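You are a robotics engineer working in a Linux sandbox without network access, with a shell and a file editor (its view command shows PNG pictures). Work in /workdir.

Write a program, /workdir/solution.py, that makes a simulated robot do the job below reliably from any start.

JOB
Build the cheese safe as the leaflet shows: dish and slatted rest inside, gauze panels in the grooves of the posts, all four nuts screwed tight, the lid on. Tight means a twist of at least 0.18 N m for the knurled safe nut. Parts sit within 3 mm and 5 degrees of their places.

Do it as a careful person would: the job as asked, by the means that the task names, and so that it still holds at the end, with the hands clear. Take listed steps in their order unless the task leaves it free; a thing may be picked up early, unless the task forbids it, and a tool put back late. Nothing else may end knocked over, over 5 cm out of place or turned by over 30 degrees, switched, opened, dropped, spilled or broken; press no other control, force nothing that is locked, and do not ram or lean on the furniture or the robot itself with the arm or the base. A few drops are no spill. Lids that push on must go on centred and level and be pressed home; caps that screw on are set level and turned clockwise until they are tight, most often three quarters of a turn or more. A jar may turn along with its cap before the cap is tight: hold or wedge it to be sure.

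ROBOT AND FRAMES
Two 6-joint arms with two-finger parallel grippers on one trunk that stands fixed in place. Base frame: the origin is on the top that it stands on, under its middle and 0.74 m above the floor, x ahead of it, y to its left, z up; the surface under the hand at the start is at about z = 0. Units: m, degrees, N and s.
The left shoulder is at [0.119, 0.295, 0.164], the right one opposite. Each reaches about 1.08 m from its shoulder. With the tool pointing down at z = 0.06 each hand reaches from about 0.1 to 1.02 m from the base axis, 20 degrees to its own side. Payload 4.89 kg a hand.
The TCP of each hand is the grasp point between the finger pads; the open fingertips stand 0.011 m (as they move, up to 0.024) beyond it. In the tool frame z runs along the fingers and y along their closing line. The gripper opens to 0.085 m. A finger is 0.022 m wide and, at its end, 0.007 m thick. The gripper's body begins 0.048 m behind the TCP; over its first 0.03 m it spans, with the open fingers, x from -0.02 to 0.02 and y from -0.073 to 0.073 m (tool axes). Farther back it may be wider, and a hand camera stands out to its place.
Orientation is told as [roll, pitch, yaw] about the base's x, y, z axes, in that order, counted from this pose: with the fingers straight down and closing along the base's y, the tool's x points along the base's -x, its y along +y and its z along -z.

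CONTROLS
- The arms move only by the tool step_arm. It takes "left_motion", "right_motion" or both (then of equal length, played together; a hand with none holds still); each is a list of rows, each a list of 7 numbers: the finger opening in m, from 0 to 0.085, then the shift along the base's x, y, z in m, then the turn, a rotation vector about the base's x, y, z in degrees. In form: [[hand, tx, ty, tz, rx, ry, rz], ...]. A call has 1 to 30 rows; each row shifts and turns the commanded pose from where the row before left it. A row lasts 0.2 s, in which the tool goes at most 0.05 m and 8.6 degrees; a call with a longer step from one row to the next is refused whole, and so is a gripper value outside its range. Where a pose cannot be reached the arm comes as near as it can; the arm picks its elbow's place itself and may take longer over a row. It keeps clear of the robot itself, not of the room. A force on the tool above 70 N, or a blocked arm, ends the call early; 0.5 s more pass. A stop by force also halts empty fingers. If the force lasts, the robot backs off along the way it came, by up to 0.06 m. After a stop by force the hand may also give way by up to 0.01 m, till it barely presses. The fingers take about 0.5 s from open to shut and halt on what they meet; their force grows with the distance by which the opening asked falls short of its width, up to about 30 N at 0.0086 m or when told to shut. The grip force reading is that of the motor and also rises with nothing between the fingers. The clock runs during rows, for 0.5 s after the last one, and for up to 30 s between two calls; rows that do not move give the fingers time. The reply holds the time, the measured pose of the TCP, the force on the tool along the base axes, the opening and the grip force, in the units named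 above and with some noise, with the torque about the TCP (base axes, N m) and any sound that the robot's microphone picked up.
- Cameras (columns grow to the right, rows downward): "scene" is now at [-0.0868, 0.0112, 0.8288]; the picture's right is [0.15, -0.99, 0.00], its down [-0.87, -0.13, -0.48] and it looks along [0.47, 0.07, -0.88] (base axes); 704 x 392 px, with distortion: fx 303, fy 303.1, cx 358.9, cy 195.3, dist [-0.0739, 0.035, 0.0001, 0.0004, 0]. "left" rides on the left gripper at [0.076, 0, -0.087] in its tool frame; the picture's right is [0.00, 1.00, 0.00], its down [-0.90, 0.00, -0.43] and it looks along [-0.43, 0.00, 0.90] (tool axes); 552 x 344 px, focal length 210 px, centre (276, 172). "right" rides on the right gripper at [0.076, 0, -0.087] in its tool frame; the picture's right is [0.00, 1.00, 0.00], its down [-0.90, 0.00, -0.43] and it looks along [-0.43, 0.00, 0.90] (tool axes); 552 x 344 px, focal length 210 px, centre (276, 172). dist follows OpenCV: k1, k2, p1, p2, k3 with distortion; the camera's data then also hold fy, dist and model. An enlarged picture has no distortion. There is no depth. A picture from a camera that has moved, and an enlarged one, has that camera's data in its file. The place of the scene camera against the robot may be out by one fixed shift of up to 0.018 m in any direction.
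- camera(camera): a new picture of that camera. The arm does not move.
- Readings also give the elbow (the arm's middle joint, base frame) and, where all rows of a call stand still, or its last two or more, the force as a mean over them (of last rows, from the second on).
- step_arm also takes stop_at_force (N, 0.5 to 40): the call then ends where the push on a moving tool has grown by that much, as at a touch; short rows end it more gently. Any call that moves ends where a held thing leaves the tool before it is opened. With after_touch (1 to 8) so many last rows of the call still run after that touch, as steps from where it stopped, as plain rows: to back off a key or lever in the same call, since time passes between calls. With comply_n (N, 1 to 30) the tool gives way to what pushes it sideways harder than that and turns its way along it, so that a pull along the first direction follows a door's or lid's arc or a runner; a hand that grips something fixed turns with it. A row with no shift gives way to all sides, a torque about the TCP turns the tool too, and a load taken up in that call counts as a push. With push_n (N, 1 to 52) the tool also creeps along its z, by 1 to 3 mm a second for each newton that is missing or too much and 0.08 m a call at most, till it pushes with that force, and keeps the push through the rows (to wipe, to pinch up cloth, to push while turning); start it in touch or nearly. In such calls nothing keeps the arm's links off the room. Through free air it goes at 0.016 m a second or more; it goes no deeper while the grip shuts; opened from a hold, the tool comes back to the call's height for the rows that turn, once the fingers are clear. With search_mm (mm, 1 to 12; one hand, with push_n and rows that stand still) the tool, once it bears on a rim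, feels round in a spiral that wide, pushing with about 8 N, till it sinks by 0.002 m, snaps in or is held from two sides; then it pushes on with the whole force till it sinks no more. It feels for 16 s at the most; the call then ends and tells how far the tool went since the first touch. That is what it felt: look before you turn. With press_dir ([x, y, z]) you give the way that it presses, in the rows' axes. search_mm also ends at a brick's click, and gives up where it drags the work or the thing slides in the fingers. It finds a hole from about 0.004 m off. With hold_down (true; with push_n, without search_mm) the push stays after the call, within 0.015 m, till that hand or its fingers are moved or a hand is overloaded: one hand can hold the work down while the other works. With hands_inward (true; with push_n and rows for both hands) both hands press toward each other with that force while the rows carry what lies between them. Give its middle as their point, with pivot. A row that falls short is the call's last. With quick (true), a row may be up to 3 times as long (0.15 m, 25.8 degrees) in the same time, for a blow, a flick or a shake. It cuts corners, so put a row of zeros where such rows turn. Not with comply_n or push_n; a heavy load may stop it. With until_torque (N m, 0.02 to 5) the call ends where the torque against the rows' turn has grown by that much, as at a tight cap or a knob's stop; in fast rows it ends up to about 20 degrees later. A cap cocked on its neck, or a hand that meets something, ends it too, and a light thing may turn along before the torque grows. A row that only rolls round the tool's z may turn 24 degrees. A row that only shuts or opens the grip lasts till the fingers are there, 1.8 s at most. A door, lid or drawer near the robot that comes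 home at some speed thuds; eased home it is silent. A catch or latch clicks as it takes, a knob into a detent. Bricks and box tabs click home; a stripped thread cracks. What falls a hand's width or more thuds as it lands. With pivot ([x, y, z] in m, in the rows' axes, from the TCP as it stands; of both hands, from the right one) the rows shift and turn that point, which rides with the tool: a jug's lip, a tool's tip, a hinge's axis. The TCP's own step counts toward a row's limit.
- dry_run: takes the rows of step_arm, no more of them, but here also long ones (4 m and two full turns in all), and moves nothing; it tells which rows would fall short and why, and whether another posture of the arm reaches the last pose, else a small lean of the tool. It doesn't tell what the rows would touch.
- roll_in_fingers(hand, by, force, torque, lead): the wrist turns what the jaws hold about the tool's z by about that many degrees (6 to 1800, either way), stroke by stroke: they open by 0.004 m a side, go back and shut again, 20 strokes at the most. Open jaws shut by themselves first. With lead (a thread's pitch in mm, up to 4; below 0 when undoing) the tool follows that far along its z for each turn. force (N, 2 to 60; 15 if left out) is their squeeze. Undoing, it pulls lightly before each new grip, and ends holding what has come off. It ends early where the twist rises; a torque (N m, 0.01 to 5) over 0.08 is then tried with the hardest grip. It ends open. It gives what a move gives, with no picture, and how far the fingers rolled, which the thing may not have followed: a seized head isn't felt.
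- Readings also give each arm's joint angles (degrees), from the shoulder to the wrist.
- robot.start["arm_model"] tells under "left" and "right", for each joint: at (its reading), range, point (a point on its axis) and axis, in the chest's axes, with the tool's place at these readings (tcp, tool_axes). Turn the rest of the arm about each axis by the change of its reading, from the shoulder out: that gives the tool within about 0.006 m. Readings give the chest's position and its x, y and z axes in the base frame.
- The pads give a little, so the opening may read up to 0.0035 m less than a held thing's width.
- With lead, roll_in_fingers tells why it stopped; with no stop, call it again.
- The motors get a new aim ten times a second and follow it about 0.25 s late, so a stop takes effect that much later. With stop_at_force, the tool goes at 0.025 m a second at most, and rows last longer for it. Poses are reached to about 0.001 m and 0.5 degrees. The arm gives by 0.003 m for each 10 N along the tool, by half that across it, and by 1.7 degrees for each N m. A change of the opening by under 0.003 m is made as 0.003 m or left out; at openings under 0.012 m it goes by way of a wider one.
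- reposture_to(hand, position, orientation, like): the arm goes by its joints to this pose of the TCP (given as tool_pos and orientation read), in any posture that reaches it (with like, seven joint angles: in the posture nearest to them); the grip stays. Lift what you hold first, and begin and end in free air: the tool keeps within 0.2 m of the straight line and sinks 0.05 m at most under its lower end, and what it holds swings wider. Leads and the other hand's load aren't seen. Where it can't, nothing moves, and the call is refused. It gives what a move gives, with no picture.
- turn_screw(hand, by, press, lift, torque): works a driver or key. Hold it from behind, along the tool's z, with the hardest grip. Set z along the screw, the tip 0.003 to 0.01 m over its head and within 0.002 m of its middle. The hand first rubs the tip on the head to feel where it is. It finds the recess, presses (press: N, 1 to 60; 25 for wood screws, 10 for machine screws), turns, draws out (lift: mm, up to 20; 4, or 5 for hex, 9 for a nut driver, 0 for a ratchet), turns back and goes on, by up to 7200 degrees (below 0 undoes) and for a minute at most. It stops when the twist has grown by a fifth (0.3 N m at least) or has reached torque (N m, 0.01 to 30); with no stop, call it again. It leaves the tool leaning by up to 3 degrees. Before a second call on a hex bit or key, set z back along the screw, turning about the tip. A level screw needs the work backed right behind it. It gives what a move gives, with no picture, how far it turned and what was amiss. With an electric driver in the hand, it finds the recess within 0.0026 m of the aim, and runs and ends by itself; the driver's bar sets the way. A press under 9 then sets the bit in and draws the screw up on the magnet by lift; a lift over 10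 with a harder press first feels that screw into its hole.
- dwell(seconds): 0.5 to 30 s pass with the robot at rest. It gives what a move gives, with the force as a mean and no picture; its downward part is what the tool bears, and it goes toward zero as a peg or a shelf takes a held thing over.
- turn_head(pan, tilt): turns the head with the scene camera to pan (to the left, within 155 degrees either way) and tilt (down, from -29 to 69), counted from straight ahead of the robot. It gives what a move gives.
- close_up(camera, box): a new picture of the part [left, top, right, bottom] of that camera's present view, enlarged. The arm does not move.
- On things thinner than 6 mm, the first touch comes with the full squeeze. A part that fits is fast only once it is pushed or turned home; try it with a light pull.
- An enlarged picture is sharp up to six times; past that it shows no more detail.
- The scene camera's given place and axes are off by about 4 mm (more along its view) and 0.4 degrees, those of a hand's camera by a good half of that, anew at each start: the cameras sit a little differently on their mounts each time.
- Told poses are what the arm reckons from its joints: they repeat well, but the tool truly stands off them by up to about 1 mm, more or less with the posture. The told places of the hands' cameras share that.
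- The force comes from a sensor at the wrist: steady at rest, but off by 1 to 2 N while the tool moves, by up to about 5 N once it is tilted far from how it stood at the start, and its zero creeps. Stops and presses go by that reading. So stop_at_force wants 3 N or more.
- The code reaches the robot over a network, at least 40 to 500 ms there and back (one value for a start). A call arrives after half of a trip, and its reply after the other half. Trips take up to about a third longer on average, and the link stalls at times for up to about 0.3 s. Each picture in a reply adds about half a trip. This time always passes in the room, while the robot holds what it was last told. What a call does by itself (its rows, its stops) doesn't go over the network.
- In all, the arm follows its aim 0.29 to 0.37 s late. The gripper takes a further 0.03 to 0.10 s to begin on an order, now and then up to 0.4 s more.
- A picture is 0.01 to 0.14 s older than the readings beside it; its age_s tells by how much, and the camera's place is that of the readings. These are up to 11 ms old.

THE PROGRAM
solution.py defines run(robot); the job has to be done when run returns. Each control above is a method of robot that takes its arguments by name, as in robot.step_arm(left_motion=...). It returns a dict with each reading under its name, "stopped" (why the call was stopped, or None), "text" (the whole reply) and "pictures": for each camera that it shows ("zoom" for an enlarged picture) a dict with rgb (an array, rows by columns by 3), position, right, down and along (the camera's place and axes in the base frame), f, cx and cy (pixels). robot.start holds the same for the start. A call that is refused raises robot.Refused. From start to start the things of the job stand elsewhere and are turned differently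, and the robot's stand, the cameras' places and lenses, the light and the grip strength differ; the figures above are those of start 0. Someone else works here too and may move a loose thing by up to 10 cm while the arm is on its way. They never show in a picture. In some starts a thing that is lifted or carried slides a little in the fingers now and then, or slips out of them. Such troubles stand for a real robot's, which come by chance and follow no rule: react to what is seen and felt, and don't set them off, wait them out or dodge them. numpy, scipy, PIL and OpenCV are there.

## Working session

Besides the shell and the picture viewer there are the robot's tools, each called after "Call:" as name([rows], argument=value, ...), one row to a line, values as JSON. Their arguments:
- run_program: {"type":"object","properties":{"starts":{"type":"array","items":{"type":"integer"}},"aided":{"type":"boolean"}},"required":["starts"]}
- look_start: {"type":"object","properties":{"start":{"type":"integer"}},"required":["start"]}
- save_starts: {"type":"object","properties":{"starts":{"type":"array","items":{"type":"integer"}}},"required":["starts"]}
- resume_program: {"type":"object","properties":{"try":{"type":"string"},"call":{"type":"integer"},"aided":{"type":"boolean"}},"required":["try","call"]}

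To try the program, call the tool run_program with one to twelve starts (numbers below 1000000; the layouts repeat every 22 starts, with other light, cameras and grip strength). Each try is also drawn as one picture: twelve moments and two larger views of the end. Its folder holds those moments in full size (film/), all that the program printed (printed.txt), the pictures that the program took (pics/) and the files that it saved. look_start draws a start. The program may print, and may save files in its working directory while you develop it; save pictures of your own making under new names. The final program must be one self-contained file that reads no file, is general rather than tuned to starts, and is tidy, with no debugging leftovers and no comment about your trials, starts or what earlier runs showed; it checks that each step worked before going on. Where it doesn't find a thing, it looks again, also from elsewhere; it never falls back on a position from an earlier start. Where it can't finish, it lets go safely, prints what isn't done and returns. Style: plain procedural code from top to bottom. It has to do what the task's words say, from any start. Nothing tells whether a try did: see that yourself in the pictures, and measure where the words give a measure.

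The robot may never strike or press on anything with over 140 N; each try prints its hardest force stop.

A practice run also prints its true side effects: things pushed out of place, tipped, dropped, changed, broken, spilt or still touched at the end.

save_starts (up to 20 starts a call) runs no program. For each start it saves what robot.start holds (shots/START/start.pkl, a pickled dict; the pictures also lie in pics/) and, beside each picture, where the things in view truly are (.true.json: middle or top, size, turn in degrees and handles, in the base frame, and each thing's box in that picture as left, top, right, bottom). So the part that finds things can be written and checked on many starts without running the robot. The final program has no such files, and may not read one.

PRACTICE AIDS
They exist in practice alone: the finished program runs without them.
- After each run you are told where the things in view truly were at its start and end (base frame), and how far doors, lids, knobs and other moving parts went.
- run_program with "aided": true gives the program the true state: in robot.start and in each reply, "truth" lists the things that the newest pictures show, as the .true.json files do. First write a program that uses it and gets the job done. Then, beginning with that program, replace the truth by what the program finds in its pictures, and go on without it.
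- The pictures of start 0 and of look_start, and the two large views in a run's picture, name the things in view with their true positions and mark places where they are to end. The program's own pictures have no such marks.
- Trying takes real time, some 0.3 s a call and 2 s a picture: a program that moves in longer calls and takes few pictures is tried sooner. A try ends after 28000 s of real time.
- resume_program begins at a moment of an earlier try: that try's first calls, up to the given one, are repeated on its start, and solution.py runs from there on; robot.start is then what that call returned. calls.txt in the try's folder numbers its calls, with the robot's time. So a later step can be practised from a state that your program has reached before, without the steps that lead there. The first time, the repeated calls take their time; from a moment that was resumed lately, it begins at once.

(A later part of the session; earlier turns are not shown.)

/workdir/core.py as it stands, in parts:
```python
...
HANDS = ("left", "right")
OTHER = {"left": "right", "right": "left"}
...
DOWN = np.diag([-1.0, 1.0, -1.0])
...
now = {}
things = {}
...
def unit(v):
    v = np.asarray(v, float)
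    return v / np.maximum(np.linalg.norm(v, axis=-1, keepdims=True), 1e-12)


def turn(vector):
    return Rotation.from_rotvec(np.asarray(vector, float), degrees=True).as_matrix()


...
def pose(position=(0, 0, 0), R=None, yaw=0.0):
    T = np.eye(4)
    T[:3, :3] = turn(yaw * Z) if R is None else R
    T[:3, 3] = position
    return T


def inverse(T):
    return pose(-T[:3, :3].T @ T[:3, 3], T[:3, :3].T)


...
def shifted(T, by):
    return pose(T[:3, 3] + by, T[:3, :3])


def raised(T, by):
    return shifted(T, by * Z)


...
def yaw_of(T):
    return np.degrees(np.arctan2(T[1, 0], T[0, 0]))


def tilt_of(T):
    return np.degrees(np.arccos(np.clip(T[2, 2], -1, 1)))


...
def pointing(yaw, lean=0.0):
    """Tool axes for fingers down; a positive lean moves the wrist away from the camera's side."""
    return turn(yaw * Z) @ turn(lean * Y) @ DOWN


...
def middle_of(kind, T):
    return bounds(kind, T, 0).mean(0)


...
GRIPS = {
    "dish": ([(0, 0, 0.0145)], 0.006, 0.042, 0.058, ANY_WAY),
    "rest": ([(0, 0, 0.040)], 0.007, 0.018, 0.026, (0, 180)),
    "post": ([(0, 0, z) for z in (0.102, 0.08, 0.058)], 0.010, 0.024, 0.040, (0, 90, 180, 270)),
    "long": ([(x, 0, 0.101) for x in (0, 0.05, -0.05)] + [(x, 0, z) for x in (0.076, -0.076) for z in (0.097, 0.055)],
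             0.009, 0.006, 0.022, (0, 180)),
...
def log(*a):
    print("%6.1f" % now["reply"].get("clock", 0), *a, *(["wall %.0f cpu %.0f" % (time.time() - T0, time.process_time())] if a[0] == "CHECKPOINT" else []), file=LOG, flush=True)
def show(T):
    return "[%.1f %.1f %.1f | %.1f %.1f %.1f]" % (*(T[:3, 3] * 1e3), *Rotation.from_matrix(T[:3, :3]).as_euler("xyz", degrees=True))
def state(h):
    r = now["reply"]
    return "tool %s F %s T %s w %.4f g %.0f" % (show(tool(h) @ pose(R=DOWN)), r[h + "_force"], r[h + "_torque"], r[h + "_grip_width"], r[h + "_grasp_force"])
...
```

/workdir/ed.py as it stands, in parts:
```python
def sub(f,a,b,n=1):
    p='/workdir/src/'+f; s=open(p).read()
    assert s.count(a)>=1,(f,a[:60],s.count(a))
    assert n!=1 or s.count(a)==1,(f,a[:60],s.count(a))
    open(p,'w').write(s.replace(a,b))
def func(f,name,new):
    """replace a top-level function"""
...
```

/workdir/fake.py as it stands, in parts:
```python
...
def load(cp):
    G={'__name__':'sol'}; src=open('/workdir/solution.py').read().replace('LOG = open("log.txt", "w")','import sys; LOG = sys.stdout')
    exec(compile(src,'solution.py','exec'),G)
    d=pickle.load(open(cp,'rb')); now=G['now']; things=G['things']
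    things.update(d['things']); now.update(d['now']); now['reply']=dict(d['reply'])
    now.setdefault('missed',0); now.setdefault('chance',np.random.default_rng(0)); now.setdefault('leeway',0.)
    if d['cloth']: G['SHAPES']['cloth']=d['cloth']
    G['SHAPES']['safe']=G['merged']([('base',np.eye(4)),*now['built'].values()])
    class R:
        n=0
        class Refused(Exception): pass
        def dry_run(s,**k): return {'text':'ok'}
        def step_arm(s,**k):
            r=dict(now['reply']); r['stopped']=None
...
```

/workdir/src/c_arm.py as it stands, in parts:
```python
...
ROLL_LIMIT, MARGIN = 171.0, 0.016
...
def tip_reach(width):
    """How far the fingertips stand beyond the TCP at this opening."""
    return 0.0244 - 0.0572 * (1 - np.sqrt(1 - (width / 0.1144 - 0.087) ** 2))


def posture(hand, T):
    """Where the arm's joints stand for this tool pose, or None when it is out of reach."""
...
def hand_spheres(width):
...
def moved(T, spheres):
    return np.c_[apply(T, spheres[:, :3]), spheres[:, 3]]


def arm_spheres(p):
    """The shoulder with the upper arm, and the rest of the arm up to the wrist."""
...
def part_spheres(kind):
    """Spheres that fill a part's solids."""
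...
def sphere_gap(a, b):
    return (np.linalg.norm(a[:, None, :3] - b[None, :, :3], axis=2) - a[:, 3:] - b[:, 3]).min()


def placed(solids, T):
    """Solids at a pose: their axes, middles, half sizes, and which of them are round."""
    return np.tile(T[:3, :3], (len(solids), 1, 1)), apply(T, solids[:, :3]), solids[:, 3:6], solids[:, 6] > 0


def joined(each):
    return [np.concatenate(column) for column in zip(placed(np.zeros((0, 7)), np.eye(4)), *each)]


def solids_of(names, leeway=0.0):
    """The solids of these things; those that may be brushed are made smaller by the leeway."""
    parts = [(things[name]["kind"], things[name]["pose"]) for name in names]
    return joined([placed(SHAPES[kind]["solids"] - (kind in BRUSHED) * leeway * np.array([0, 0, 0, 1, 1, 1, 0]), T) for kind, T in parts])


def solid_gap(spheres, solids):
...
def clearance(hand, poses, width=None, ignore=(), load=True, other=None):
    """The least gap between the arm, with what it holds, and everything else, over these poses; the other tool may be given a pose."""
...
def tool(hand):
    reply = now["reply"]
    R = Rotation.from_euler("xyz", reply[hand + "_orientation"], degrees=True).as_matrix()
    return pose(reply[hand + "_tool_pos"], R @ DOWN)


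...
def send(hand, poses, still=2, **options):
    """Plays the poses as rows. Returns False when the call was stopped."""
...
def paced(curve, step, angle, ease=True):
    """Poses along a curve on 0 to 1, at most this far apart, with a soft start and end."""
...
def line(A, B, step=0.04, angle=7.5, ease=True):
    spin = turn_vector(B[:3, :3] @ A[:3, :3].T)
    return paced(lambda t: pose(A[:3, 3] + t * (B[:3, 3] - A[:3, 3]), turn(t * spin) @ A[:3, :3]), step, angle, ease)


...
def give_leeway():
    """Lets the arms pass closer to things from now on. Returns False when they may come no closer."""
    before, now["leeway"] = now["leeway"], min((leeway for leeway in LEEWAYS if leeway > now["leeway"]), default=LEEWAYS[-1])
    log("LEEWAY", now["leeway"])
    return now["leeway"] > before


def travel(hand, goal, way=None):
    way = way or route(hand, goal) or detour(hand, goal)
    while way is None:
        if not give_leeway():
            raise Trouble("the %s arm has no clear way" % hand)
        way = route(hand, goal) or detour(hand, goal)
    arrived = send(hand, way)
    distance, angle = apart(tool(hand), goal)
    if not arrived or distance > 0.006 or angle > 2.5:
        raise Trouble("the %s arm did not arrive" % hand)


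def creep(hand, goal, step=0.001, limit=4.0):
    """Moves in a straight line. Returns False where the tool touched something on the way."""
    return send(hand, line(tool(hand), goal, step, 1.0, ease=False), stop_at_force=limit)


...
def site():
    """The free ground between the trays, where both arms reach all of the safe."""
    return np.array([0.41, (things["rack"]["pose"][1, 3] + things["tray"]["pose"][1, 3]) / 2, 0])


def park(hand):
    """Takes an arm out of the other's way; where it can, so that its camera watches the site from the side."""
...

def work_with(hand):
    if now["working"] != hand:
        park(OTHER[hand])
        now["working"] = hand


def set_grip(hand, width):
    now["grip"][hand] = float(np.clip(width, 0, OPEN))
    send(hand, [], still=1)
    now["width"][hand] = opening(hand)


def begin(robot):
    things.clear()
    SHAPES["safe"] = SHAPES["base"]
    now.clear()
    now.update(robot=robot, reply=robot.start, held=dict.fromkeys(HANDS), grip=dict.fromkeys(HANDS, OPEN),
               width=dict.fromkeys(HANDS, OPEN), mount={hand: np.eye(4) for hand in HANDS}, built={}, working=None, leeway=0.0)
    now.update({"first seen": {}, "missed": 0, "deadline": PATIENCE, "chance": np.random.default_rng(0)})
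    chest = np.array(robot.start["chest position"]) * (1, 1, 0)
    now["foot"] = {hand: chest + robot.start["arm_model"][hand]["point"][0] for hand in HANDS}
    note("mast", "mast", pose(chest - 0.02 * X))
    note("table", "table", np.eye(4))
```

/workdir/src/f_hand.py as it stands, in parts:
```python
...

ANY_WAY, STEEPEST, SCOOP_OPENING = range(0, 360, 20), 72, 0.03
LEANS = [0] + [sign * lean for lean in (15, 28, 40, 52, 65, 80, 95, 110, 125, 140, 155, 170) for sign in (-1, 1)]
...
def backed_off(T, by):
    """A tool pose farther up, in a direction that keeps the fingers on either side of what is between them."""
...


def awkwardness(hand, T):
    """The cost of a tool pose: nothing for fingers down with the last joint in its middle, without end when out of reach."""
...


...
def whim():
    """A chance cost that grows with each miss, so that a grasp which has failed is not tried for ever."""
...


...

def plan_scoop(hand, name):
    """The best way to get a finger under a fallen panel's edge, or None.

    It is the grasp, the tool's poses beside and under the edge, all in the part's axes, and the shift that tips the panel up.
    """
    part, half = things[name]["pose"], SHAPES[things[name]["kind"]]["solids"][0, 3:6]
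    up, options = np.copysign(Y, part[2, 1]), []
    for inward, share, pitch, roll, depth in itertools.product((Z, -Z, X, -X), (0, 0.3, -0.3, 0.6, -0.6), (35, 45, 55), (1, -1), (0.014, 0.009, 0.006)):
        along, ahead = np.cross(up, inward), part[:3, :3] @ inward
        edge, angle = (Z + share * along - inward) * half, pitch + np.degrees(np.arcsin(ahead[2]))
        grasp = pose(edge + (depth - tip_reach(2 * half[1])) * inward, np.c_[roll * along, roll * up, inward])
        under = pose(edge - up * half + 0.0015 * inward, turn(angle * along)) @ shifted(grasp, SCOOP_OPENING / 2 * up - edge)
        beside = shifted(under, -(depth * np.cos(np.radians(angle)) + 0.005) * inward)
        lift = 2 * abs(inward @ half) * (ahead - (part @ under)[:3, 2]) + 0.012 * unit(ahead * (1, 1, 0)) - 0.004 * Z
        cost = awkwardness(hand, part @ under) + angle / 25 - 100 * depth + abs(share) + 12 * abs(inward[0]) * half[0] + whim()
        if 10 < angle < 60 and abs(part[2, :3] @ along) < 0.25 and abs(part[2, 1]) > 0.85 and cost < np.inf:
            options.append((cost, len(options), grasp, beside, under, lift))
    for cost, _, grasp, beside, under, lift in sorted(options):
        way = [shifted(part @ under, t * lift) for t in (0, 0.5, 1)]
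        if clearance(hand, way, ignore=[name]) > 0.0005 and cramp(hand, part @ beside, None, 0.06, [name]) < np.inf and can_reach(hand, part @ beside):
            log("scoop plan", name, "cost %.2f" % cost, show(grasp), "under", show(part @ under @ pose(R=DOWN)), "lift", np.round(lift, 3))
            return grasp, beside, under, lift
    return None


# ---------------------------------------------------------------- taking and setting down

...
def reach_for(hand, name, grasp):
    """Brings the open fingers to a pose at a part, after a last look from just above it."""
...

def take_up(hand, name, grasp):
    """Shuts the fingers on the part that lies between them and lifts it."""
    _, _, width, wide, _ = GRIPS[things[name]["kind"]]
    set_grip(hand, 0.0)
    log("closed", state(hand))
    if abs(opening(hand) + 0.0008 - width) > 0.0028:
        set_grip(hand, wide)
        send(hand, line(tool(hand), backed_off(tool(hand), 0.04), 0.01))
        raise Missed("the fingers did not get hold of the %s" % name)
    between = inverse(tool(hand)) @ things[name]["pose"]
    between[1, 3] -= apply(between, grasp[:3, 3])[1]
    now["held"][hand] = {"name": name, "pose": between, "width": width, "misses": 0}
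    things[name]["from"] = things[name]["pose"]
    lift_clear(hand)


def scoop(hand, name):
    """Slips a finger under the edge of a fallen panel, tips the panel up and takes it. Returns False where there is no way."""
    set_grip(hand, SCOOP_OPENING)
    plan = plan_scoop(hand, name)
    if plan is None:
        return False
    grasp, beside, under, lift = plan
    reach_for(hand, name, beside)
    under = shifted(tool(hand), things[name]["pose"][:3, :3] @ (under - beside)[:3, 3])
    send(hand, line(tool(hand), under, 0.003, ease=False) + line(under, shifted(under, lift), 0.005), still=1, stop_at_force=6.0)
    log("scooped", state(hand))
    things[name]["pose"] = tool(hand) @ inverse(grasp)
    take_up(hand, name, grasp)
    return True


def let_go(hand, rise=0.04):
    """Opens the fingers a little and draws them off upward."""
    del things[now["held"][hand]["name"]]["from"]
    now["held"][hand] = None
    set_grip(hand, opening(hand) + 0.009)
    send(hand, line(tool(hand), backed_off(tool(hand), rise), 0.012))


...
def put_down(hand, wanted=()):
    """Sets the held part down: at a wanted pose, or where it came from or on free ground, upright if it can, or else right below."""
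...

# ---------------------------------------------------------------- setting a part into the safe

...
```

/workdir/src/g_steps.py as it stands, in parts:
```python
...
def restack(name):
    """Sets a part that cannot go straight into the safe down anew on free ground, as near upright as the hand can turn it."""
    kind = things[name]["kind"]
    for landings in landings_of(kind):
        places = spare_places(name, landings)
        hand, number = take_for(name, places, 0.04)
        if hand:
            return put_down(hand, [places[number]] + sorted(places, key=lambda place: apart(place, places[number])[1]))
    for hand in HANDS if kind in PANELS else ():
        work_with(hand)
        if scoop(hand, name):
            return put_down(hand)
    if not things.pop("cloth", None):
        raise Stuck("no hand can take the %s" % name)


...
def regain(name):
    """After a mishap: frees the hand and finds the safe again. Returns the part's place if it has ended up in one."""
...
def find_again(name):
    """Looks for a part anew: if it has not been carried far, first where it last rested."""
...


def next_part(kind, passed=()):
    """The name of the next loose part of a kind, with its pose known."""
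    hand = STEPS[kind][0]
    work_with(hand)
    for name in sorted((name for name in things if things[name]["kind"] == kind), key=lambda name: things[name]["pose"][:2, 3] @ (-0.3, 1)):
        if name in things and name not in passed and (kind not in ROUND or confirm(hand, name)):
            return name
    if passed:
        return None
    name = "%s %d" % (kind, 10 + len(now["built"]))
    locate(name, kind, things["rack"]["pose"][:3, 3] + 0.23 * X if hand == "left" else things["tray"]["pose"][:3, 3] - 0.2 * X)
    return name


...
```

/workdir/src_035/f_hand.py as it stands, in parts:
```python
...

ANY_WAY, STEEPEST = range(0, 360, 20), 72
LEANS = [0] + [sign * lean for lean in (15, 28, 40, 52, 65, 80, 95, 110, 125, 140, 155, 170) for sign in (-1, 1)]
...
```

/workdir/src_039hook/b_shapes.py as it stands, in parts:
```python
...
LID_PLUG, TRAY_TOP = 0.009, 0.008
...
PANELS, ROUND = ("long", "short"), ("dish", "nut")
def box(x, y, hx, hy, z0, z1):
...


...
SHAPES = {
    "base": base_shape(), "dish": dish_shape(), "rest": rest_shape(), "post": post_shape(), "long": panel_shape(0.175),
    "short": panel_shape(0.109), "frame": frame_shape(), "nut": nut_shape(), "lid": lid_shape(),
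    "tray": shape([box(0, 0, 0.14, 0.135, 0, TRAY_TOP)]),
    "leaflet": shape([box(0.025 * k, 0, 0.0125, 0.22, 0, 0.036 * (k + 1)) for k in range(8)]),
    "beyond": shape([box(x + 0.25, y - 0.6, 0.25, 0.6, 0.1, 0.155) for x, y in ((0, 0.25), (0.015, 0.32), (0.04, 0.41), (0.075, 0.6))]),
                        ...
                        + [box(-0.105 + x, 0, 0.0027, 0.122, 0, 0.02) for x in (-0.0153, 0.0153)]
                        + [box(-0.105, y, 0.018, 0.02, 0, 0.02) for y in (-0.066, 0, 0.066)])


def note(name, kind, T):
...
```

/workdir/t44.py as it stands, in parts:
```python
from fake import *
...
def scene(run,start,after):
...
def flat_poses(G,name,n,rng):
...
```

```bash
cd /workdir && python3 - <<'E'
from ed import *
sub('b_shapes.py','''                        + [box(-0.105, y, 0.018, 0.02, 0, 0.02) for y in (-0.066, 0, 0.066)])
''','''                        + [box(-0.105, y, 0.018, 0.02, 0, 0.02) for y in (-0.066, 0, 0.066)])
SHELF = np.array([box(0.22, 0.01, 0.065, 0.14, 0, TRAY_TOP)])  # about where a loose board lies beyond the rack
''')
src=open('src/f_hand.py').read()
a=src.index('def plan_scoop('); b=src.index('# ---------------------------------------------------------------- taking and setting down')
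plan_scoop=src[a:b].rstrip('\n')
src=src[:a]+src[b:]
a=src.index('def scoop('); b=src.index('def let_go(')
scoop=src[a:b].rstrip('\n')
src=src[:a]+src[b:]
src=src.replace('ANY_WAY, STEEPEST, SCOOP_OPENING = range(0, 360, 20), 72, 0.03','ANY_WAY, STEEPEST = range(0, 360, 20), 72')
new='''# ---------------------------------------------------------------- getting a fallen panel up

SCOOP_OPENING, AWAY = 0.03, pose(5 * Z)

# The marks of the strokes that tip a panel up: its tilt, the fingers' pitch, and how far the fingertip is past its edge.
LEVERS = np.array([[(0, 68, 0), (0, 68, 0.0035), (15, 52, 0.0035), (35, low + 8, 0.0035), (50, low, 0.0035),
                    (high, low, 0.004), (high, low, 0.012), (high, high + 6, 0.012)] for low, high in ((21, 63), (32, 71))])


''' + plan_scoop + '\n\n\n' + scoop.replace('''    set_grip(hand, SCOOP_OPENING)
    plan = plan_scoop''','''    work_with(hand)
    set_grip(hand, SCOOP_OPENING)
    plan = plan_scoop''').replace('''    take_up(hand, name, grasp)
    return True''','''    take_up(hand, name, grasp)
    put_down(hand)
    return True''') + '''


def hinge_of(kind, part, outward, share=0.0):
    """Axes on the ground at one edge of a lying panel, in the panel's axes: x points out from it, and z up."""
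    half, up = SHAPES[kind]["solids"][0, 3:6], np.copysign(Y, part[2, 1])
    along = np.cross(up, outward)
    return pose((Z + outward + share * along - up) * half, np.c_[outward, along, up])


def fingertips_behind(hand, name, hinge):
    """Yields the clear tool poses that have the shut fingertips on the ground just outside an edge, the easiest first."""
    block = np.array(list(itertools.product(np.linspace(-0.011, 0.011, 9), np.linspace(-0.007, 0.007, 5), tip_reach(0) - np.arange(4) * 0.003)))
    options = []
    for lean, side, yaw in [(0, 0, yaw) for yaw in range(0, 360, 90)] + list(itertools.product((15, 30, 45), (0, 45, -45, 80, -80), range(0, 360, 90))):
        R = turn(side * Z) @ turn(lean * Y) @ pointing(yaw)
        points = block @ R.T
        low = points[points[:, 2] < points[:, 2].min() + 0.008]
        T = hinge @ pose((0.003 - low[:, 0].min(), -low[:, 1].mean(), 0.001 - low[:, 2].min()), R)
        options.append((awkwardness(hand, T) + abs(side) / 200 + whim() / 4, len(options), T))
    for cost, _, T in sorted(options):
        if cost < np.inf and clearance(hand, [T], 0.0, [name], other=AWAY) > 0 and clearance(hand, [backed_off(T, 0.04)], 0.0, [name], other=AWAY) > 0.004:
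            yield T


def lever_pose(hinge, length, roll, mark):
    """The tool's pose with the lower fingertip at the free edge of a panel that is tipped about a hinge."""
    tilt, pitch, depth = mark
    R = turn(pitch * Y) @ np.c_[roll * Y, roll * Z, X]
    tip = turn(tilt * Y) @ (depth - length, 0, 0.0036)
    return hinge @ pose(tip - R @ (0, -roll * SCOOP_OPENING / 2, tip_reach(SCOOP_OPENING)), R)


def plan_lever(hand, name, part):
    """The best way to tip a panel that lies at this pose up against the other hand's fingertips, or None.

    It is the other tool's pose, this tool's poses from the first touch on, and the grasp, all in the part's axes.
    """
    kind, options = things[name]["kind"], []
    for inward, share, roll, (steep, marks) in itertools.product((Z, -Z, X, -X), (0, 0.4, -0.4), (1, -1), enumerate(LEVERS)):
        hinge, length = hinge_of(kind, part, inward, share), 2 * abs(inward @ SHAPES[kind]["solids"][0, 3:6])
        way = [part @ lever_pose(hinge, length, roll, mark) for mark in marks]
        cost = max(awkwardness(hand, T) for T in way) + abs(share) + 6 * length * abs(inward[0]) + steep + whim()
        options += [(cost, len(options), hinge, length, roll, marks, way)] if cost < np.inf else []
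    for cost, _, hinge, length, roll, marks, way in sorted(options):
        above = [backed_off(shifted(way[0], -0.005 * (part @ hinge)[:3, 0]), 0.04)]
        if clearance(hand, way[:1], SCOOP_OPENING, [name], other=AWAY) < 0 or clearance(hand, way[2:] + above, SCOOP_OPENING, [name], other=AWAY) < 0.003:
            continue
        tipped = placed(SHAPES[kind]["solids"], part @ hinge @ pose(-0.006 * X, turn(marks[-1, 1] * Y)) @ inverse(hinge))
        for stop in fingertips_behind(OTHER[hand], name, part @ hinge):
            if solid_gap(moved(stop, hand_spheres(0.0)), tipped) > 0 and arm_gap(hand, above, stop) > 0.024 and arm_gap(hand, way[1:], stop) > 0.01:
                stroke = [T for a, b in zip(marks, marks[1:]) for T in paced(lambda t: lever_pose(hinge, length, roll, a + t * (b - a)), 0.004, 4.0, False)]
                grasp = hinge @ pose((marks[-1, 2] + 0.001 - length - tip_reach(0.006), 0, 0.003), np.c_[roll * Y, roll * Z, X])
                log("lever plan", hand, name, "cost %.2f" % cost, marks[-1], "length", length, "stop", show(stop @ pose(R=DOWN)), "touch", show(way[0] @ pose(R=DOWN)))
                return inverse(part) @ stop, [inverse(part) @ way[0]] + stroke, grasp
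    return None


def lever(hand, name):
    """Pushes a flat panel against the other hand's fingertips and tips it up until its edge slips between the fingers.

    Then it takes the panel and stands it up. Returns False where there is no way.
    """
    other, plan = OTHER[hand], plan_lever(hand, name, things[name]["pose"])
    if plan is None:
        return False
    stop, stroke, grasp = plan
    work_with(other)
    set_grip(other, 0.0)
    set_grip(hand, SCOOP_OPENING)
    sink_in = -0.002 * np.copysign(Y, things[name]["pose"][2, 1])
    reach_for(other, name, shifted(stop, sink_in))
    now["working"] = hand
    try:
        reach_for(hand, name, shifted(stroke[0], sink_in - 0.005 * grasp[:3, 2]))
        part = things[name]["pose"]
        creep(hand, shifted(tool(hand), 0.02 * (part @ grasp)[:3, 2]), 0.002, 5.0)
        log("lever touch", show(inverse(part @ stroke[0]) @ tool(hand)), state(hand), "stop", state(other))
        part = shifted(part, (tool(hand) - part @ stroke[0])[:3, 3])
        send(hand, [part @ T for T in stroke[1:]], still=1, stop_at_force=30.0)
        log("levered", state(hand), "stop", state(other))
        things[name]["pose"] = tool(hand) @ inverse(grasp)
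        take_up(hand, name, grasp)
    finally:
        send(other, line(tool(other), backed_off(tool(other), 0.04), 0.015))
        park(other)
    put_down(hand)
    return True


def plan_shove(hand, name):
    """The tool's pose behind an edge of a flat panel, and a push from there to where it can be tipped up. None when there is none."""
    kind, part, options = things[name]["kind"], things[name]["pose"], []
    others = joined([solids_of([other for other in things if other not in (name, "table")]), placed(SHELF, things["rack"]["pose"])])
    for outward in (Z, -Z, X, -X):
        ahead = -unit(part[:3, :3] @ outward * (1, 1, 0))
        behind = list(itertools.islice(fingertips_behind(hand, name, part @ hinge_of(kind, part, outward)), 6))
        for distance in np.arange(0.01, 0.13, 0.01):
            spheres = moved(shifted(part, (distance + 0.005) * ahead + 0.003 * Z), part_spheres(kind))
            behind = [T for T in behind if clearance(hand, [shifted(T, distance * ahead + 0.001 * Z)], 0.0, [name], other=AWAY) > 0]
            x, y, _ = middle_of(kind, part) + distance * ahead - site()
            if not behind or solid_gap(spheres, others) < 0 or not (-0.28 < x < 0.2 and -0.2 < y < 0.45):
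                break
            if round(100 * distance) % 3 == 0:
                options.append((distance + whim() / 20, len(options), behind[0], distance * ahead))
    good = (option for option in sorted(options) if any(plan_lever(each, name, shifted(part, option[3])) for each in HANDS))
    chance = options[now["chance"].integers(len(options))] if options and now["leeway"] else None
    return next(good, chance)


def shove(hand, name):
    """Pushes a flat panel along the ground to where there is more room. Returns False where there is no way."""
    plan = plan_shove(hand, name)
    if plan is None:
        return False
    _, _, behind, push = plan
    log("shove plan", hand, name, show(behind @ pose(R=DOWN)), np.round(push, 3))
    work_with(hand)
    set_grip(hand, 0.0)
    reach_for(hand, name, inverse(things[name]["pose"]) @ raised(behind, -0.002))
    start = tool(hand)
    creep(hand, shifted(start, push + 0.004 * unit(push)), 0.005, 5.0)
    things[name]["pose"] = shifted(things[name]["pose"], (tool(hand) - start)[:3, 3] - 0.004 * unit(push))
    log("shoved", show(things[name]["pose"]), state(hand))
    send(hand, line(tool(hand), backed_off(shifted(tool(hand), -0.002 * unit(push)), 0.04), 0.015))
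    return True


def raise_panel(name):
    """Stands a fallen panel up, or moves it to where that is easier. Returns False where there is no way."""
    is_flat = abs(things[name]["pose"][2, 1]) > 0.97
    means = [lever, scoop] if is_flat != (now["missed"] % 3 == 2) else [scoop, lever]
    return any(way(hand, name) for way in means + [shove] * is_flat for hand in HANDS)


'''
src=src.replace('# ---------------------------------------------------------------- setting a part into the safe', new+'# ---------------------------------------------------------------- setting a part into the safe')
open('src/f_hand.py','w').write(src)
sub('g_steps.py','''    for hand in HANDS if kind in PANELS else ():
        work_with(hand)
        if scoop(hand, name):
            return put_down(hand)
    if not things.pop("cloth", None):
''','''    if not (kind in PANELS and raise_panel(name) or things.pop("cloth", None)):
''')
E
grep -n "def clearance" -A32 src/c_arm.py
```

```text
119:def clearance(hand, poses, width=None, ignore=(), load=True, other=None):
120-    """The least gap between the arm, with what it holds, and everything else, over these poses; the other tool may be given a pose."""
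121-    held = now["held"][hand]
122-    solids = solids_of([name for name in things if name not in [*ignore, held and held["name"]]], now["leeway"])
123-    mine = hand_spheres(now["width"][hand] if width is None else width)
124-    cargo = moved(held["pose"], part_spheres(things[held["name"]]["kind"])) if held and load else np.zeros((0, 4))
125-    other = tool(OTHER[hand]) if other is None else other
126-    others = moved(other, hand_spheres(now["width"][OTHER[hand]]))
127-    if posture(OTHER[hand], other):
128-        others = np.vstack([others, *arm_spheres(posture(OTHER[hand], other))])
129-    least = 1.0
130-    for T in poses:
131-        p = posture(hand, T)
132-        if p is None or abs(p["roll"]) > ROLL_LIMIT:
133-            return -1.0
134-        upper, lower = arm_spheres(p)
135-        end = moved(T, np.vstack([mine, cargo]))
136-        everything = np.vstack([upper[:-3], lower, end])
137-        least = min(least, solid_gap(everything, solids), sphere_gap(end, upper) - 0.005,
138-                    sphere_gap(everything, others) - 0.02)
139-        if least < -0.02:
140-            break
141-    return least
142-
143-
144-# ---------------------------------------------------------------- moving
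145-
146-def take_in(reply):
147-    if "left_tool_pos" in reply:
148-        now["reply"] = reply
149-        for hand, held in now["held"].items():
150-            if held:
151-                things[held["name"]]["pose"] = tool(hand) @ held["pose"]
```

```bash
cd /workdir && python3 - <<'E'
from ed import *
func('c_arm.py','clearance','''def whole_arm(hand, T, width):
    """The spheres of an arm that has its tool at this pose."""
    p = posture(hand, T)
    return np.vstack([moved(T, hand_spheres(width)), *(arm_spheres(p) if p else ())])


def clearance(hand, poses, width=None, ignore=(), load=True, alone=False):
    """The least gap between the arm, with what it holds, and everything else, over these poses; alone, the other arm does not count."""
    held = now["held"][hand]
    solids = solids_of([name for name in things if name not in [*ignore, held and held["name"]]], now["leeway"])
    mine = hand_spheres(now["width"][hand] if width is None else width)
    cargo = moved(held["pose"], part_spheres(things[held["name"]]["kind"])) if held and load else np.zeros((0, 4))
    others = None if alone else whole_arm(OTHER[hand], tool(OTHER[hand]), now["width"][OTHER[hand]])
    least = 1.0
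    for T in poses:
        p = posture(hand, T)
        if p is None or abs(p["roll"]) > ROLL_LIMIT:
            return -1.0
        upper, lower = arm_spheres(p)
        end = moved(T, np.vstack([mine, cargo]))
        everything = np.vstack([upper[:-3], lower, end])
        least = min(least, solid_gap(everything, solids), sphere_gap(end, upper) - 0.005,
                    1.0 if alone else sphere_gap(everything, others) - 0.02)
        if least < -0.02:
            break
    return least''')
sub('f_hand.py','other=AWAY','alone=True',n=0)
sub('f_hand.py','SCOOP_OPENING, AWAY = 0.03, pose(5 * Z)','SCOOP_OPENING = 0.03')
sub('f_hand.py','''            if solid_gap(moved(stop, hand_spheres(0.0)), tipped) > 0 and arm_gap(hand, above, stop) > 0.024 and arm_gap(hand, way[1:], stop) > 0.01:
''','''            spheres = whole_arm(OTHER[hand], stop, 0.0)
            if solid_gap(spheres, tipped) > 0 and sphere_gap(spheres, mine[0]) > 0.024 and all(sphere_gap(spheres, arm) > 0.01 for arm in mine[:0:-1]):
''')
sub('f_hand.py','''        for stop in fingertips_behind(OTHER[hand], name, part @ hinge):
''','''        mine = [whole_arm(hand, T, SCOOP_OPENING) for T in above + way[1:]]
        for stop in fingertips_behind(OTHER[hand], name, part @ hinge):
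''')
func('f_hand.py','raise_panel','''def raise_panel(name):
    """Stands a fallen panel up, or moves it to where that is easier. Returns False where there is no way."""
    means = [scoop, lever, shove] if now["missed"] % 3 == 2 else [lever, scoop, shove]
    return any(way(hand, name) for way in (means if abs(things[name]["pose"][2, 1]) > 0.97 else [scoop]) for hand in HANDS)''')
sub('g_steps.py','''def next_part(kind, passed=()):''','''def make_room(name):
    """Sets the loose part that stands nearest to a hemmed-in one aside. Returns False when there is none."""
    spheres = moved(things[name]["pose"], part_spheres(things[name]["kind"]))
    loose = [other for other in things if things[other]["kind"] in ("post", *PANELS) and other not in (name, *now["set aside"])]
    for gap, other in sorted((solid_gap(spheres, solids_of([other])), other) for other in loose):
        if gap < 0.09:
            log("MAKE ROOM", other, "%.3f" % gap)
            now["set aside"].append(other)
            try:
                restack(other)
            except Stuck:
                continue
            except Trouble as trouble:
                log("TROUBLE", trouble)
                regain(other)
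            find_again(other)
            return True
    return False


def next_part(kind, passed=()):''')
sub('g_steps.py','''                if not give_leeway():
                    raise
''','''                if not (give_leeway() or make_room(passed[0])):
                    raise
''')
sub('c_arm.py','''now.update({"first seen": {}, "missed": 0,''','''now.update({"first seen": {}, "set aside": [], "missed": 0,''')
E
sed -i "s/now.setdefault('missed',0);/now.setdefault('missed',0); now.setdefault('set aside',[]);/" fake.py
./build.sh src/z_run.py && cat > t46.py <<'E'
from t44 import *
rng=np.random.default_rng(int(sys.argv[1])); res=[]
for start in rng.choice([266,267,269,270,271,272,273,274,275],5,replace=False):
    G=scene('040',start,int(rng.choice([3,3,4,5,6]))); globals().update({k:v for k,v in G.items() if k[:2]!='__'})
    name=sorted(n for n in things if things[n]['kind'] in PANELS)[0]
    for T in flat_poses(G,name,6,rng):
        things[name]['pose']=T; t=time.time()
        a=[plan_lever(h,name,T) is not None for h in HANDS]; t1=time.time()-t
        b=None
        if not any(a):
            b=next((p for p in (plan_shove(h,name) for h in HANDS) if p),None)
        m=middle_of(things[name]['kind'],T)
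        res.append([any(a),any(a) or b is not None])
        print(start,name,'rack %.2f %.2f'%tuple(things['rack']['pose'][:2,3]),np.round(m-(0,site()[1],0),3),round(yaw_of(T)),a,b and np.round(b[3],2),'%.1f %.1f'%(t1,time.time()-t-t1),flush=True)
res=np.array(res); print(res.mean(0))
E
(timeout 400 python3 t46.py 1 > /tmp/a1.txt 2>&1 & timeout 400 python3 t46.py 2 > /tmp/a2.txt 2>&1; wait); cat /tmp/a1.txt /tmp/a2.txt | sed "s/'//g; s/, / /g; s/False/-/g; s/True/Y/g"
```

```text
270 long 0 rack 0.33 0.39 [0.606 0.159 0.003] 21 [- -] None 0.8 0.9
270 long 0 rack 0.33 0.39 [ 0.58  -0.099  0.003] 95 [- -] None 2.3 0.9
270 long 0 rack 0.33 0.39 [0.551 0.345 0.021] 158 [Y -] None 0.3 0.0
270 long 0 rack 0.33 0.39 [0.581 0.326 0.011] 159 [Y -] None 0.3 0.0
270 long 0 rack 0.33 0.39 [0.58  0.252 0.011] 90 [Y -] None 0.3 0.0
270 long 0 rack 0.33 0.39 [ 0.592 -0.011  0.003] 178 [- -] [0.   0.06 0.  ] 0.3 3.3
266 short 2 rack 0.33 0.49 [0.313 0.226 0.021] 69 [- -] [-0.02 -0.06 -0.  ] 3.6 12.9
266 short 2 rack 0.33 0.49 [ 0.574 -0.111  0.003] 55 [- -] None 0.2 0.7
266 short 2 rack 0.33 0.49 [0.62  0.022 0.003] 153 [- -] None 0.3 0.5
266 short 2 rack 0.33 0.49 [0.431 0.315 0.021] 113 [Y -] None 0.8 0.0
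266 short 2 rack 0.33 0.49 [0.314 0.291 0.021] 5 [- -] None 1.6 8.2
266 short 2 rack 0.33 0.49 [0.201 0.    0.003] 101 [- Y] None 3.1 0.0
272 short 2 rack 0.38 0.39 [0.553 0.275 0.021] 108 [Y Y] None 0.4 0.0
272 short 2 rack 0.38 0.39 [0.176 0.4   0.003] 97 [- -] None 0.1 0.5
272 short 2 rack 0.38 0.39 [ 0.156 -0.019  0.003] 121 [- Y] None 4.2 0.0
272 short 2 rack 0.38 0.39 [ 0.162 -0.026  0.003] 35 [- -] [-0.02  0.02 -0.  ] 5.2 3.6
272 short 2 rack 0.38 0.39 [0.598 0.31  0.011] 121 [Y -] None 0.4 0.0
272 short 2 rack 0.38 0.39 [0.546 0.387 0.021] 4 [Y -] None 0.3 0.0
274 long 0 rack 0.38 0.48 [ 0.15  -0.076  0.003] 39 [Y Y] None 3.1 0.0
274 long 0 rack 0.38 0.48 [ 0.17  -0.07   0.003] 173 [- Y] None 3.2 0.0
274 long 0 rack 0.38 0.48 [0.595 0.069 0.003] 136 [Y -] None 0.7 0.0
274 long 0 rack 0.38 0.48 [ 0.171 -0.03   0.003] 50 [Y Y] None 2.2 0.0
274 long 0 rack 0.38 0.48 [ 0.165 -0.006  0.003] 25 [- -] [-0.01  0.03 -0.  ] 6.1 5.9
274 long 0 rack 0.38 0.48 [ 0.173 -0.077  0.003] 49 [Y Y] None 2.3 0.0
269 long 0 rack 0.38 0.34 [0.584 0.239 0.021] 29 [Y Y] None 0.6 0.0
269 long 0 rack 0.38 0.34 [ 0.26  -0.066  0.003] 86 [Y -] None 2.4 0.0
269 long 0 rack 0.38 0.34 [0.595 0.399 0.021] 116 [Y -] None 0.8 0.0
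269 long 0 rack 0.38 0.34 [0.602 0.023 0.003] 129 [- -] None 0.7 1.2
269 long 0 rack 0.38 0.34 [0.603 0.292 0.021] 128 [- -] None 1.4 0.8
269 long 0 rack 0.38 0.34 [0.219 0.048 0.003] 96 [- Y] None 2.5 0.0
[0.6        0.73333333]
269 short 2 rack 0.38 0.34 [0.212 0.114 0.003] 120 [Y Y] None 0.7 0.0
269 short 2 rack 0.38 0.34 [0.366 0.255 0.021] 19 [Y -] None 0.6 0.0
269 short 2 rack 0.38 0.34 [ 0.19  -0.011  0.003] 159 [Y -] None 1.8 0.0
269 short 2 rack 0.38 0.34 [ 0.244 -0.066  0.003] 7 [Y Y] None 0.9 0.0
269 short 2 rack 0.38 0.34 [ 0.234 -0.027  0.003] 33 [Y -] None 2.5 0.0
269 short 2 rack 0.38 0.34 [0.374 0.215 0.021] 91 [Y Y] None 0.5 0.0
266 long 0 rack 0.33 0.49 [0.146 0.04  0.003] 2 [Y Y] None 2.1 0.0
266 long 0 rack 0.33 0.49 [0.611 0.121 0.003] 57 [- Y] None 0.5 0.0
266 long 0 rack 0.33 0.49 [0.164 0.09  0.003] 66 [- -] [ 0.05 -0.02  0.  ] 1.6 5.6
266 long 0 rack 0.33 0.49 [ 0.602 -0.088  0.003] 38 [- -] None 0.3 0.8
266 long 0 rack 0.33 0.49 [0.41  0.296 0.021] 12 [Y -] None 0.3 0.0
266 long 0 rack 0.33 0.49 [0.574 0.348 0.011] 143 [Y -] None 0.2 0.0
271 short 3 rack 0.38 0.43 [0.165 0.407 0.003] 111 [- -] None 0.2 1.0
271 short 3 rack 0.38 0.43 [0.181 0.018 0.003] 112 [- -] [ 0.03 -0.08 -0.  ] 4.1 27.8
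271 short 3 rack 0.38 0.43 [ 0.604 -0.096  0.003] 159 [Y -] None 0.4 0.0
271 short 3 rack 0.38 0.43 [0.409 0.265 0.021] 35 [Y Y] None 0.6 0.0
271 short 3 rack 0.38 0.43 [0.142 0.37  0.003] 121 [- -] None 0.2 0.7
271 short 3 rack 0.38 0.43 [0.238 0.019 0.003] 84 [- Y] None 3.3 0.0
267 long 0 rack 0.38 0.39 [0.481 0.279 0.021] 175 [Y -] None 0.4 0.0
267 long 0 rack 0.38 0.39 [ 0.599 -0.028  0.003] 28 [- -] None 2.1 0.8
267 long 0 rack 0.38 0.39 [0.602 0.413 0.021] 44 [Y -] None 0.3 0.0
267 long 0 rack 0.38 0.39 [ 0.171 -0.029  0.003] 65 [Y Y] None 1.5 0.0
267 long 0 rack 0.38 0.39 [ 0.182 -0.039  0.003] 8 [- Y] None 1.7 0.0
267 long 0 rack 0.38 0.39 [0.588 0.071 0.003] 116 [Y -] None 0.9 0.0
270 short 3 rack 0.33 0.39 [0.216 0.019 0.003] 29 [- -] [-0.01  0.03 -0.  ] 1.8 2.3
270 short 3 rack 0.33 0.39 [0.226 0.046 0.003] 148 [Y Y] None 1.1 0.0
270 short 3 rack 0.33 0.39 [0.307 0.337 0.021] 9 [Y -] None 0.5 0.0
270 short 3 rack 0.33 0.39 [ 0.594 -0.061  0.003] 77 [- -] None 0.3 4.3
270 short 3 rack 0.33 0.39 [0.353 0.263 0.021] 62 [Y -] None 1.7 0.0
270 short 3 rack 0.33 0.39 [ 0.254 -0.031  0.003] 22 [- Y] None 0.8 0.0
[0.73333333 0.83333333]
```

```bash
cd /workdir && cat > t47.py <<'E'
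from t44 import *
def last_cp(run,start,label):
    d='runs/%s_start%d'%(run,start)
    ms=re.findall(r'CHECKPOINT %s.* call (\d+)'%label,open(d+'/log.txt').read())
    return d+'/cp_%s.pkl'%ms[-1]
for run,start,label,kind in (('040',268,'trouble','long'),('040',277,'trouble','short'),('038',261,'stuck','long'),('030',241,'(?:stuck|trouble)','short')):
    try: G=load(last_cp(run,start,label))
    except Exception as e: print(start,e); continue
    globals().update({k:v for k,v in G.items() if k[:2]!='__'})
    if 'rack' not in things or things['rack']['kind']!='stand': print('old',things.get('rack',{}).get('kind')); things['rack']['kind']='stand'
    now['leeway']=0.0; now['missed']=0
    name=[n for n in things if things[n]['kind']==kind and abs(things[n]['pose'][2,1])>0.9][0]
    print('==',start,name,show(things[name]['pose'])); t=time.time()
    try: print(raise_panel(name), show(things[name]['pose']))
    except Trouble as e: print('trouble',e)
    print('cpu %.1f'%(time.time()-t))
E
python3 t47.py 2>&1 | cut -c1-220
```

```text
== 268 long 0 [515.6 431.5 11.4 | -90.5 0.0 -138.7]
1232.6 lever plan left long 0 cost 1.81 [6.3e+01 6.9e+01 1.2e-02] length 0.109 stop [623.2 356.5 34.8 | 0.4 -30.3 86.1] touch [545.4 450.6 39.4 | -21.5 -0.0 41.3]
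1248.6 at grasp long 0 [0.0 0.0 0.0 | 0.0 0.0 0.0] tool [623.2 356.6 32.8 | 0.4 -30.3 86.1] F [-1.1, 0.8, -1.2] T [0.01, 0.02, -0.03] w 0.0060 g 0
1256.1 at grasp long 0 [0.0 0.0 0.0 | -0.0 0.0 -0.0] tool [542.1 454.4 37.4 | -21.5 -0.0 41.3] F [2.4, -0.8, 0.5] T [0.05, 0.23, 0.07] w 0.0300 g 0
1259.4 lever touch [0.0 -13.2 7.5 | -0.0 0.0 -0.0] tool [555.3 439.4 37.3 | -21.5 -0.0 41.3] F [2.4, -0.8, 0.5] T [0.05, 0.23, 0.07] w 0.0300 g 0 stop tool [623.2 356.6 32.8 | 0.4 -30.3 86.1] F [-1.1, 0.8, -1.2] T [0.01,
1269.4 levered tool [601.1 387.3 121.1 | -20.5 -0.0 41.3] F [2.4, -0.8, 0.5] T [0.05, 0.23, 0.07] w 0.0300 g 0 stop tool [623.2 356.6 32.8 | 0.4 -30.3 86.1] F [-1.1, 0.8, -1.2] T [0.01, 0.02, -0.03] w 0.0060 g 0
1270.3 closed tool [601.1 387.3 121.1 | -20.5 -0.0 41.3] F [2.4, -0.8, 0.5] T [0.05, 0.23, 0.07] w 0.0060 g 0
True [577.5 361.2 -10.7 | -159.5 0.0 -138.7]
cpu 2.1
== 277 short 2 [466.0 324.4 8.7 | -88.0 -5.7 67.9]
1439.1 scoop plan short 2 cost 3.04 [32.7 0.0 -18.4 | 0.0 0.0 0.0] under [478.2 352.3 32.5 | -45.0 5.7 -112.1] lift [-0.044  0.009  0.076]
1445.4 at grasp short 2 [0.0 0.0 0.0 | 0.0 0.0 -0.0] tool [486.7 348.9 32.2 | -45.0 5.7 -112.1] F [-0.8, 0.2, -0.7] T [0.02, -0.05, -0.03] w 0.0300 g 0
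1450.9 scooped tool [434.6 361.3 109.0 | -45.0 5.7 -112.1] F [-0.8, 0.2, -0.7] T [0.02, -0.05, -0.03] w 0.0300 g 0
1451.8 closed tool [434.6 361.3 109.0 | -45.0 5.7 -112.1] F [-0.8, 0.2, -0.7] T [0.02, -0.05, -0.03] w 0.0060 g 0
True [278.5 288.1 50.5 | 45.0 -90.0 0.0]
cpu 3.2
== 261 long 1 [176.2 45.3 2.5 | -90.0 0.1 135.0]
 686.4 lever plan right long 1 cost 2.56 [6.3e+01 6.9e+01 1.2e-02] length 0.175 stop [63.7 84.7 26.5 | 0.1 -15.1 -90.0] touch [195.9 -51.4 30.7 | 21.9 0.0 45.0]
 699.8 at grasp long 1 [0.0 0.0 0.0 | 0.0 0.0 0.0] tool [63.7 84.7 24.5 | 0.1 -15.1 -90.0] F [0.2, 0.8, -1.5] T [-0.14, 0.06, 0.03] w 0.0060 g 0
 708.7 at grasp long 1 [0.0 0.0 0.0 | -0.0 0.0 0.0] tool [199.4 -55.0 28.7 | 21.9 0.0 45.0] F [-1.5, 2.0, -0.4] T [-0.14, -0.07, 0.07] w 0.0300 g 0
 711.8 lever touch [-0.0 13.2 7.5 | 0.0 0.0 0.0] tool [185.3 -40.8 28.7 | 21.9 0.0 45.0] F [-1.5, 2.0, -0.4] T [-0.14, -0.07, 0.07] w 0.0300 g 0 stop tool [63.7 84.7 24.5 | 0.1 -15.1 -90.0] F [0.2, 0.8, -1.5] T [-0.14, 0
 726.5 levered tool [111.1 33.4 171.6 | 20.9 0.0 45.0] F [-1.5, 2.0, -0.4] T [-0.14, -0.07, 0.07] w 0.0300 g 0 stop tool [63.7 84.7 24.5 | 0.1 -15.1 -90.0] F [0.2, 0.8, -1.5] T [-0.14, 0.06, 0.03] w 0.0060 g 0
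 727.4 closed tool [111.1 33.4 171.6 | 20.9 0.0 45.0] F [-1.5, 2.0, -0.4] T [-0.14, -0.07, 0.07] w 0.0060 g 0
True [278.5 -12.0 83.5 | 135.0 90.0 0.0]
cpu 6.7
old tray
== 241 short 3 [362.9 393.9 17.0 | -85.5 6.8 82.5]
 869.9 lever plan left short 3 cost 3.14 [7.1e+01 7.7e+01 1.2e-02] length 0.109 stop [308.7 329.6 52.2 | 10.9 -42.8 119.7] touch [318.1 453.1 43.1 | -28.8 4.5 -8.0]
 883.0 at grasp short 3 [0.0 0.0 0.0 | -0.0 0.0 0.0] tool [308.5 329.3 50.2 | 10.9 -42.8 119.7] F [-4.4, 0.1, -3.9] T [0.26, -0.07, -0.31] w 0.0060 g 0
 891.1 at grasp short 3 [0.0 0.0 0.0 | -0.0 0.0 -0.0] tool [318.6 457.8 40.6 | -28.8 4.5 -8.0] F [-0.4, 1.4, -0.6] T [-0.18, -0.05, 0.1] w 0.0300 g 0
 894.4 lever touch [-0.0 -13.2 7.5 | -0.0 0.0 -0.0] tool [316.0 438.1 42.9 | -28.8 4.5 -8.0] F [-0.4, 1.4, -0.6] T [-0.18, -0.05, 0.1] w 0.0300 g 0 stop tool [308.5 329.3 50.2 | 10.9 -42.8 119.7] F [-4.4, 0.1, -3.9] T [0
 905.6 levered tool [313.2 363.8 140.3 | -19.8 4.5 -8.0] F [-0.4, 1.4, -0.6] T [-0.18, -0.05, 0.1] w 0.0300 g 0 stop tool [308.5 329.3 50.2 | 10.9 -42.8 119.7] F [-4.4, 0.1, -3.9] T [0.26, -0.07, -0.31] w 0.0060 g 0
 906.5 closed tool [313.2 363.8 140.3 | -19.8 4.5 -8.0] F [-0.4, 1.4, -0.6] T [-0.18, -0.05, 0.1] w 0.0060 g 0
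True [218.5 61.7 50.5 | -45.0 -90.0 0.0]
cpu 2.3
```

```bash
cd /workdir && cat > t48.py <<'E'
from t44 import *
for d in ('runs/040_start276',):
    ms=re.findall(r'CHECKPOINT stuck.* call (\d+)',open(d+'/log.txt').read())
    G=load(d+'/cp_%s.pkl'%ms[-1]); globals().update({k:v for k,v in G.items() if k[:2]!='__'})
    G['find_again']=lambda name: None
    name='post 4'; print(now['leeway'],{n:np.round(middle_of(t['kind'],t['pose']),3).tolist() for n,t in things.items() if t['kind'] in GRIPS})
    for k in range(5):
        t=time.time()
        try: restack(name); print('restacked',show(things[name]['pose'])); 
        except Stuck: print('stuck; room',make_room(name), 'cpu %.0f'%(time.time()-t)); continue
        if tilt_of(things[name]['pose'])<5: break
    print({n:np.round(middle_of(t['kind'],t['pose']),3).tolist() for n,t in things.items() if t['kind'] in GRIPS})
E
python3 t48.py 2>&1 | cut -c1-260; grep -n "STUCK\|LEEWAY\|inspected post 4" runs/040_start276/log.txt | cut -c1-140
```

```text
0.009 {'frame': [0.387, -0.234, 0.024], 'lid': [0.243, -0.182, 0.032], 'nut 0': [0.229, -0.346, 0.008], 'nut 1': [0.275, -0.3, 0.008], 'nut 2': [0.12, -0.251, 0.008], 'nut 3': [0.276, -0.352, 0.008], 'long 0': [0.376, 0.435, 0.063], 'long 1': [0.441, 0.435, 0.
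 701.9 MAKE ROOM short 2 0.003
 704.1 plan short 2 cost 0.18 [0.0 0.0 116.4 | 0.0 0.0 0.0]
 711.8 at grasp short 2 [0.0 0.0 0.0 | 0.0 0.0 -0.0] tool [306.2 366.2 124.6 | 0.2 -0.0 90.0] F [0.7, -2.1, -2.7] T [-0.14, 0.12, -0.11] w 0.0220 g 0
 712.7 closed tool [306.2 366.2 124.6 | 0.2 -0.0 90.0] F [0.7, -2.1, -2.7] T [-0.14, 0.12, -0.11] w 0.0060 g 0
stuck; room True cpu 2
 729.3 plan post 4 cost 3.94 [0.0 19.3 89.0 | 0.0 -65.0 -90.0]
 737.0 at grasp post 4 [0.0 0.0 0.0 | -0.0 0.0 0.0] tool [271.2 341.9 43.6 | 0.1 28.4 -102.0] F [0.7, -2.1, -2.7] T [-0.14, 0.12, -0.11] w 0.0400 g 0
 737.9 closed tool [271.2 341.9 43.6 | 0.1 28.4 -102.0] F [0.7, -2.1, -2.7] T [-0.14, 0.12, -0.11] w 0.0240 g 0
restacked [240.0 0.4 -4.0 | -0.0 -0.0 45.0]
{'frame': [0.387, -0.234, 0.024], 'lid': [0.243, -0.182, 0.032], 'nut 0': [0.229, -0.346, 0.008], 'nut 1': [0.275, -0.3, 0.008], 'nut 2': [0.12, -0.251, 0.008], 'nut 3': [0.276, -0.352, 0.008], 'long 0': [0.376, 0.435, 0.063], 'long 1': [0.441, 0.435, 0.062], 
168: 294.2 inspected post 4 2 [265.7 318.0 21.0 | -69.3 -89.3 -31.6] 0.49 hunt [0.56 0.45 0.33]
181: 294.2 inspected post 4 2 [286.7 423.2 29.3 | -15.0 69.2 -114.3] 0.39 hunt [0.56 0.45 0.33]
194: 294.2 inspected post 4 2 [371.3 287.0 12.8 | -71.7 -5.5 89.9] 0.18 hunt [0.56 0.45 0.33]
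210: 310.9 inspected post 4 2 [288.1 431.0 20.0 | 84.3 -3.5 -10.8] 0.46 hunt [0.57 0.38 0.37]
226: 344.2 inspected post 4 1 [265.8 316.6 22.8 | 1.3 -86.6 -103.3] 0.43 hunt [0.55 0.41 0.31]
227: 369.1 STUCK post 4 [265.8 316.6 22.8 | 1.3 -86.6 -103.3]
281: 474.1 STUCK post 4 [265.8 316.6 22.8 | 1.3 -86.6 -103.3]
334: 587.9 STUCK post 4 [265.8 316.6 22.8 | 1.3 -86.6 -103.3]
340: 603.8 LEEWAY 0.004
365: 657.3 STUCK post 4 [265.8 316.6 22.8 | 1.3 -86.6 -103.3]
367: 659.2 LEEWAY 0.004
368: 675.1 STUCK post 4 [265.8 316.6 22.8 | 1.3 -86.6 -103.3]
370: 677.1 LEEWAY 0.009
371: 693.1 STUCK post 4 [265.8 316.6 22.8 | 1.3 -86.6 -103.3]
373: 695.3 LEEWAY 0.009
```

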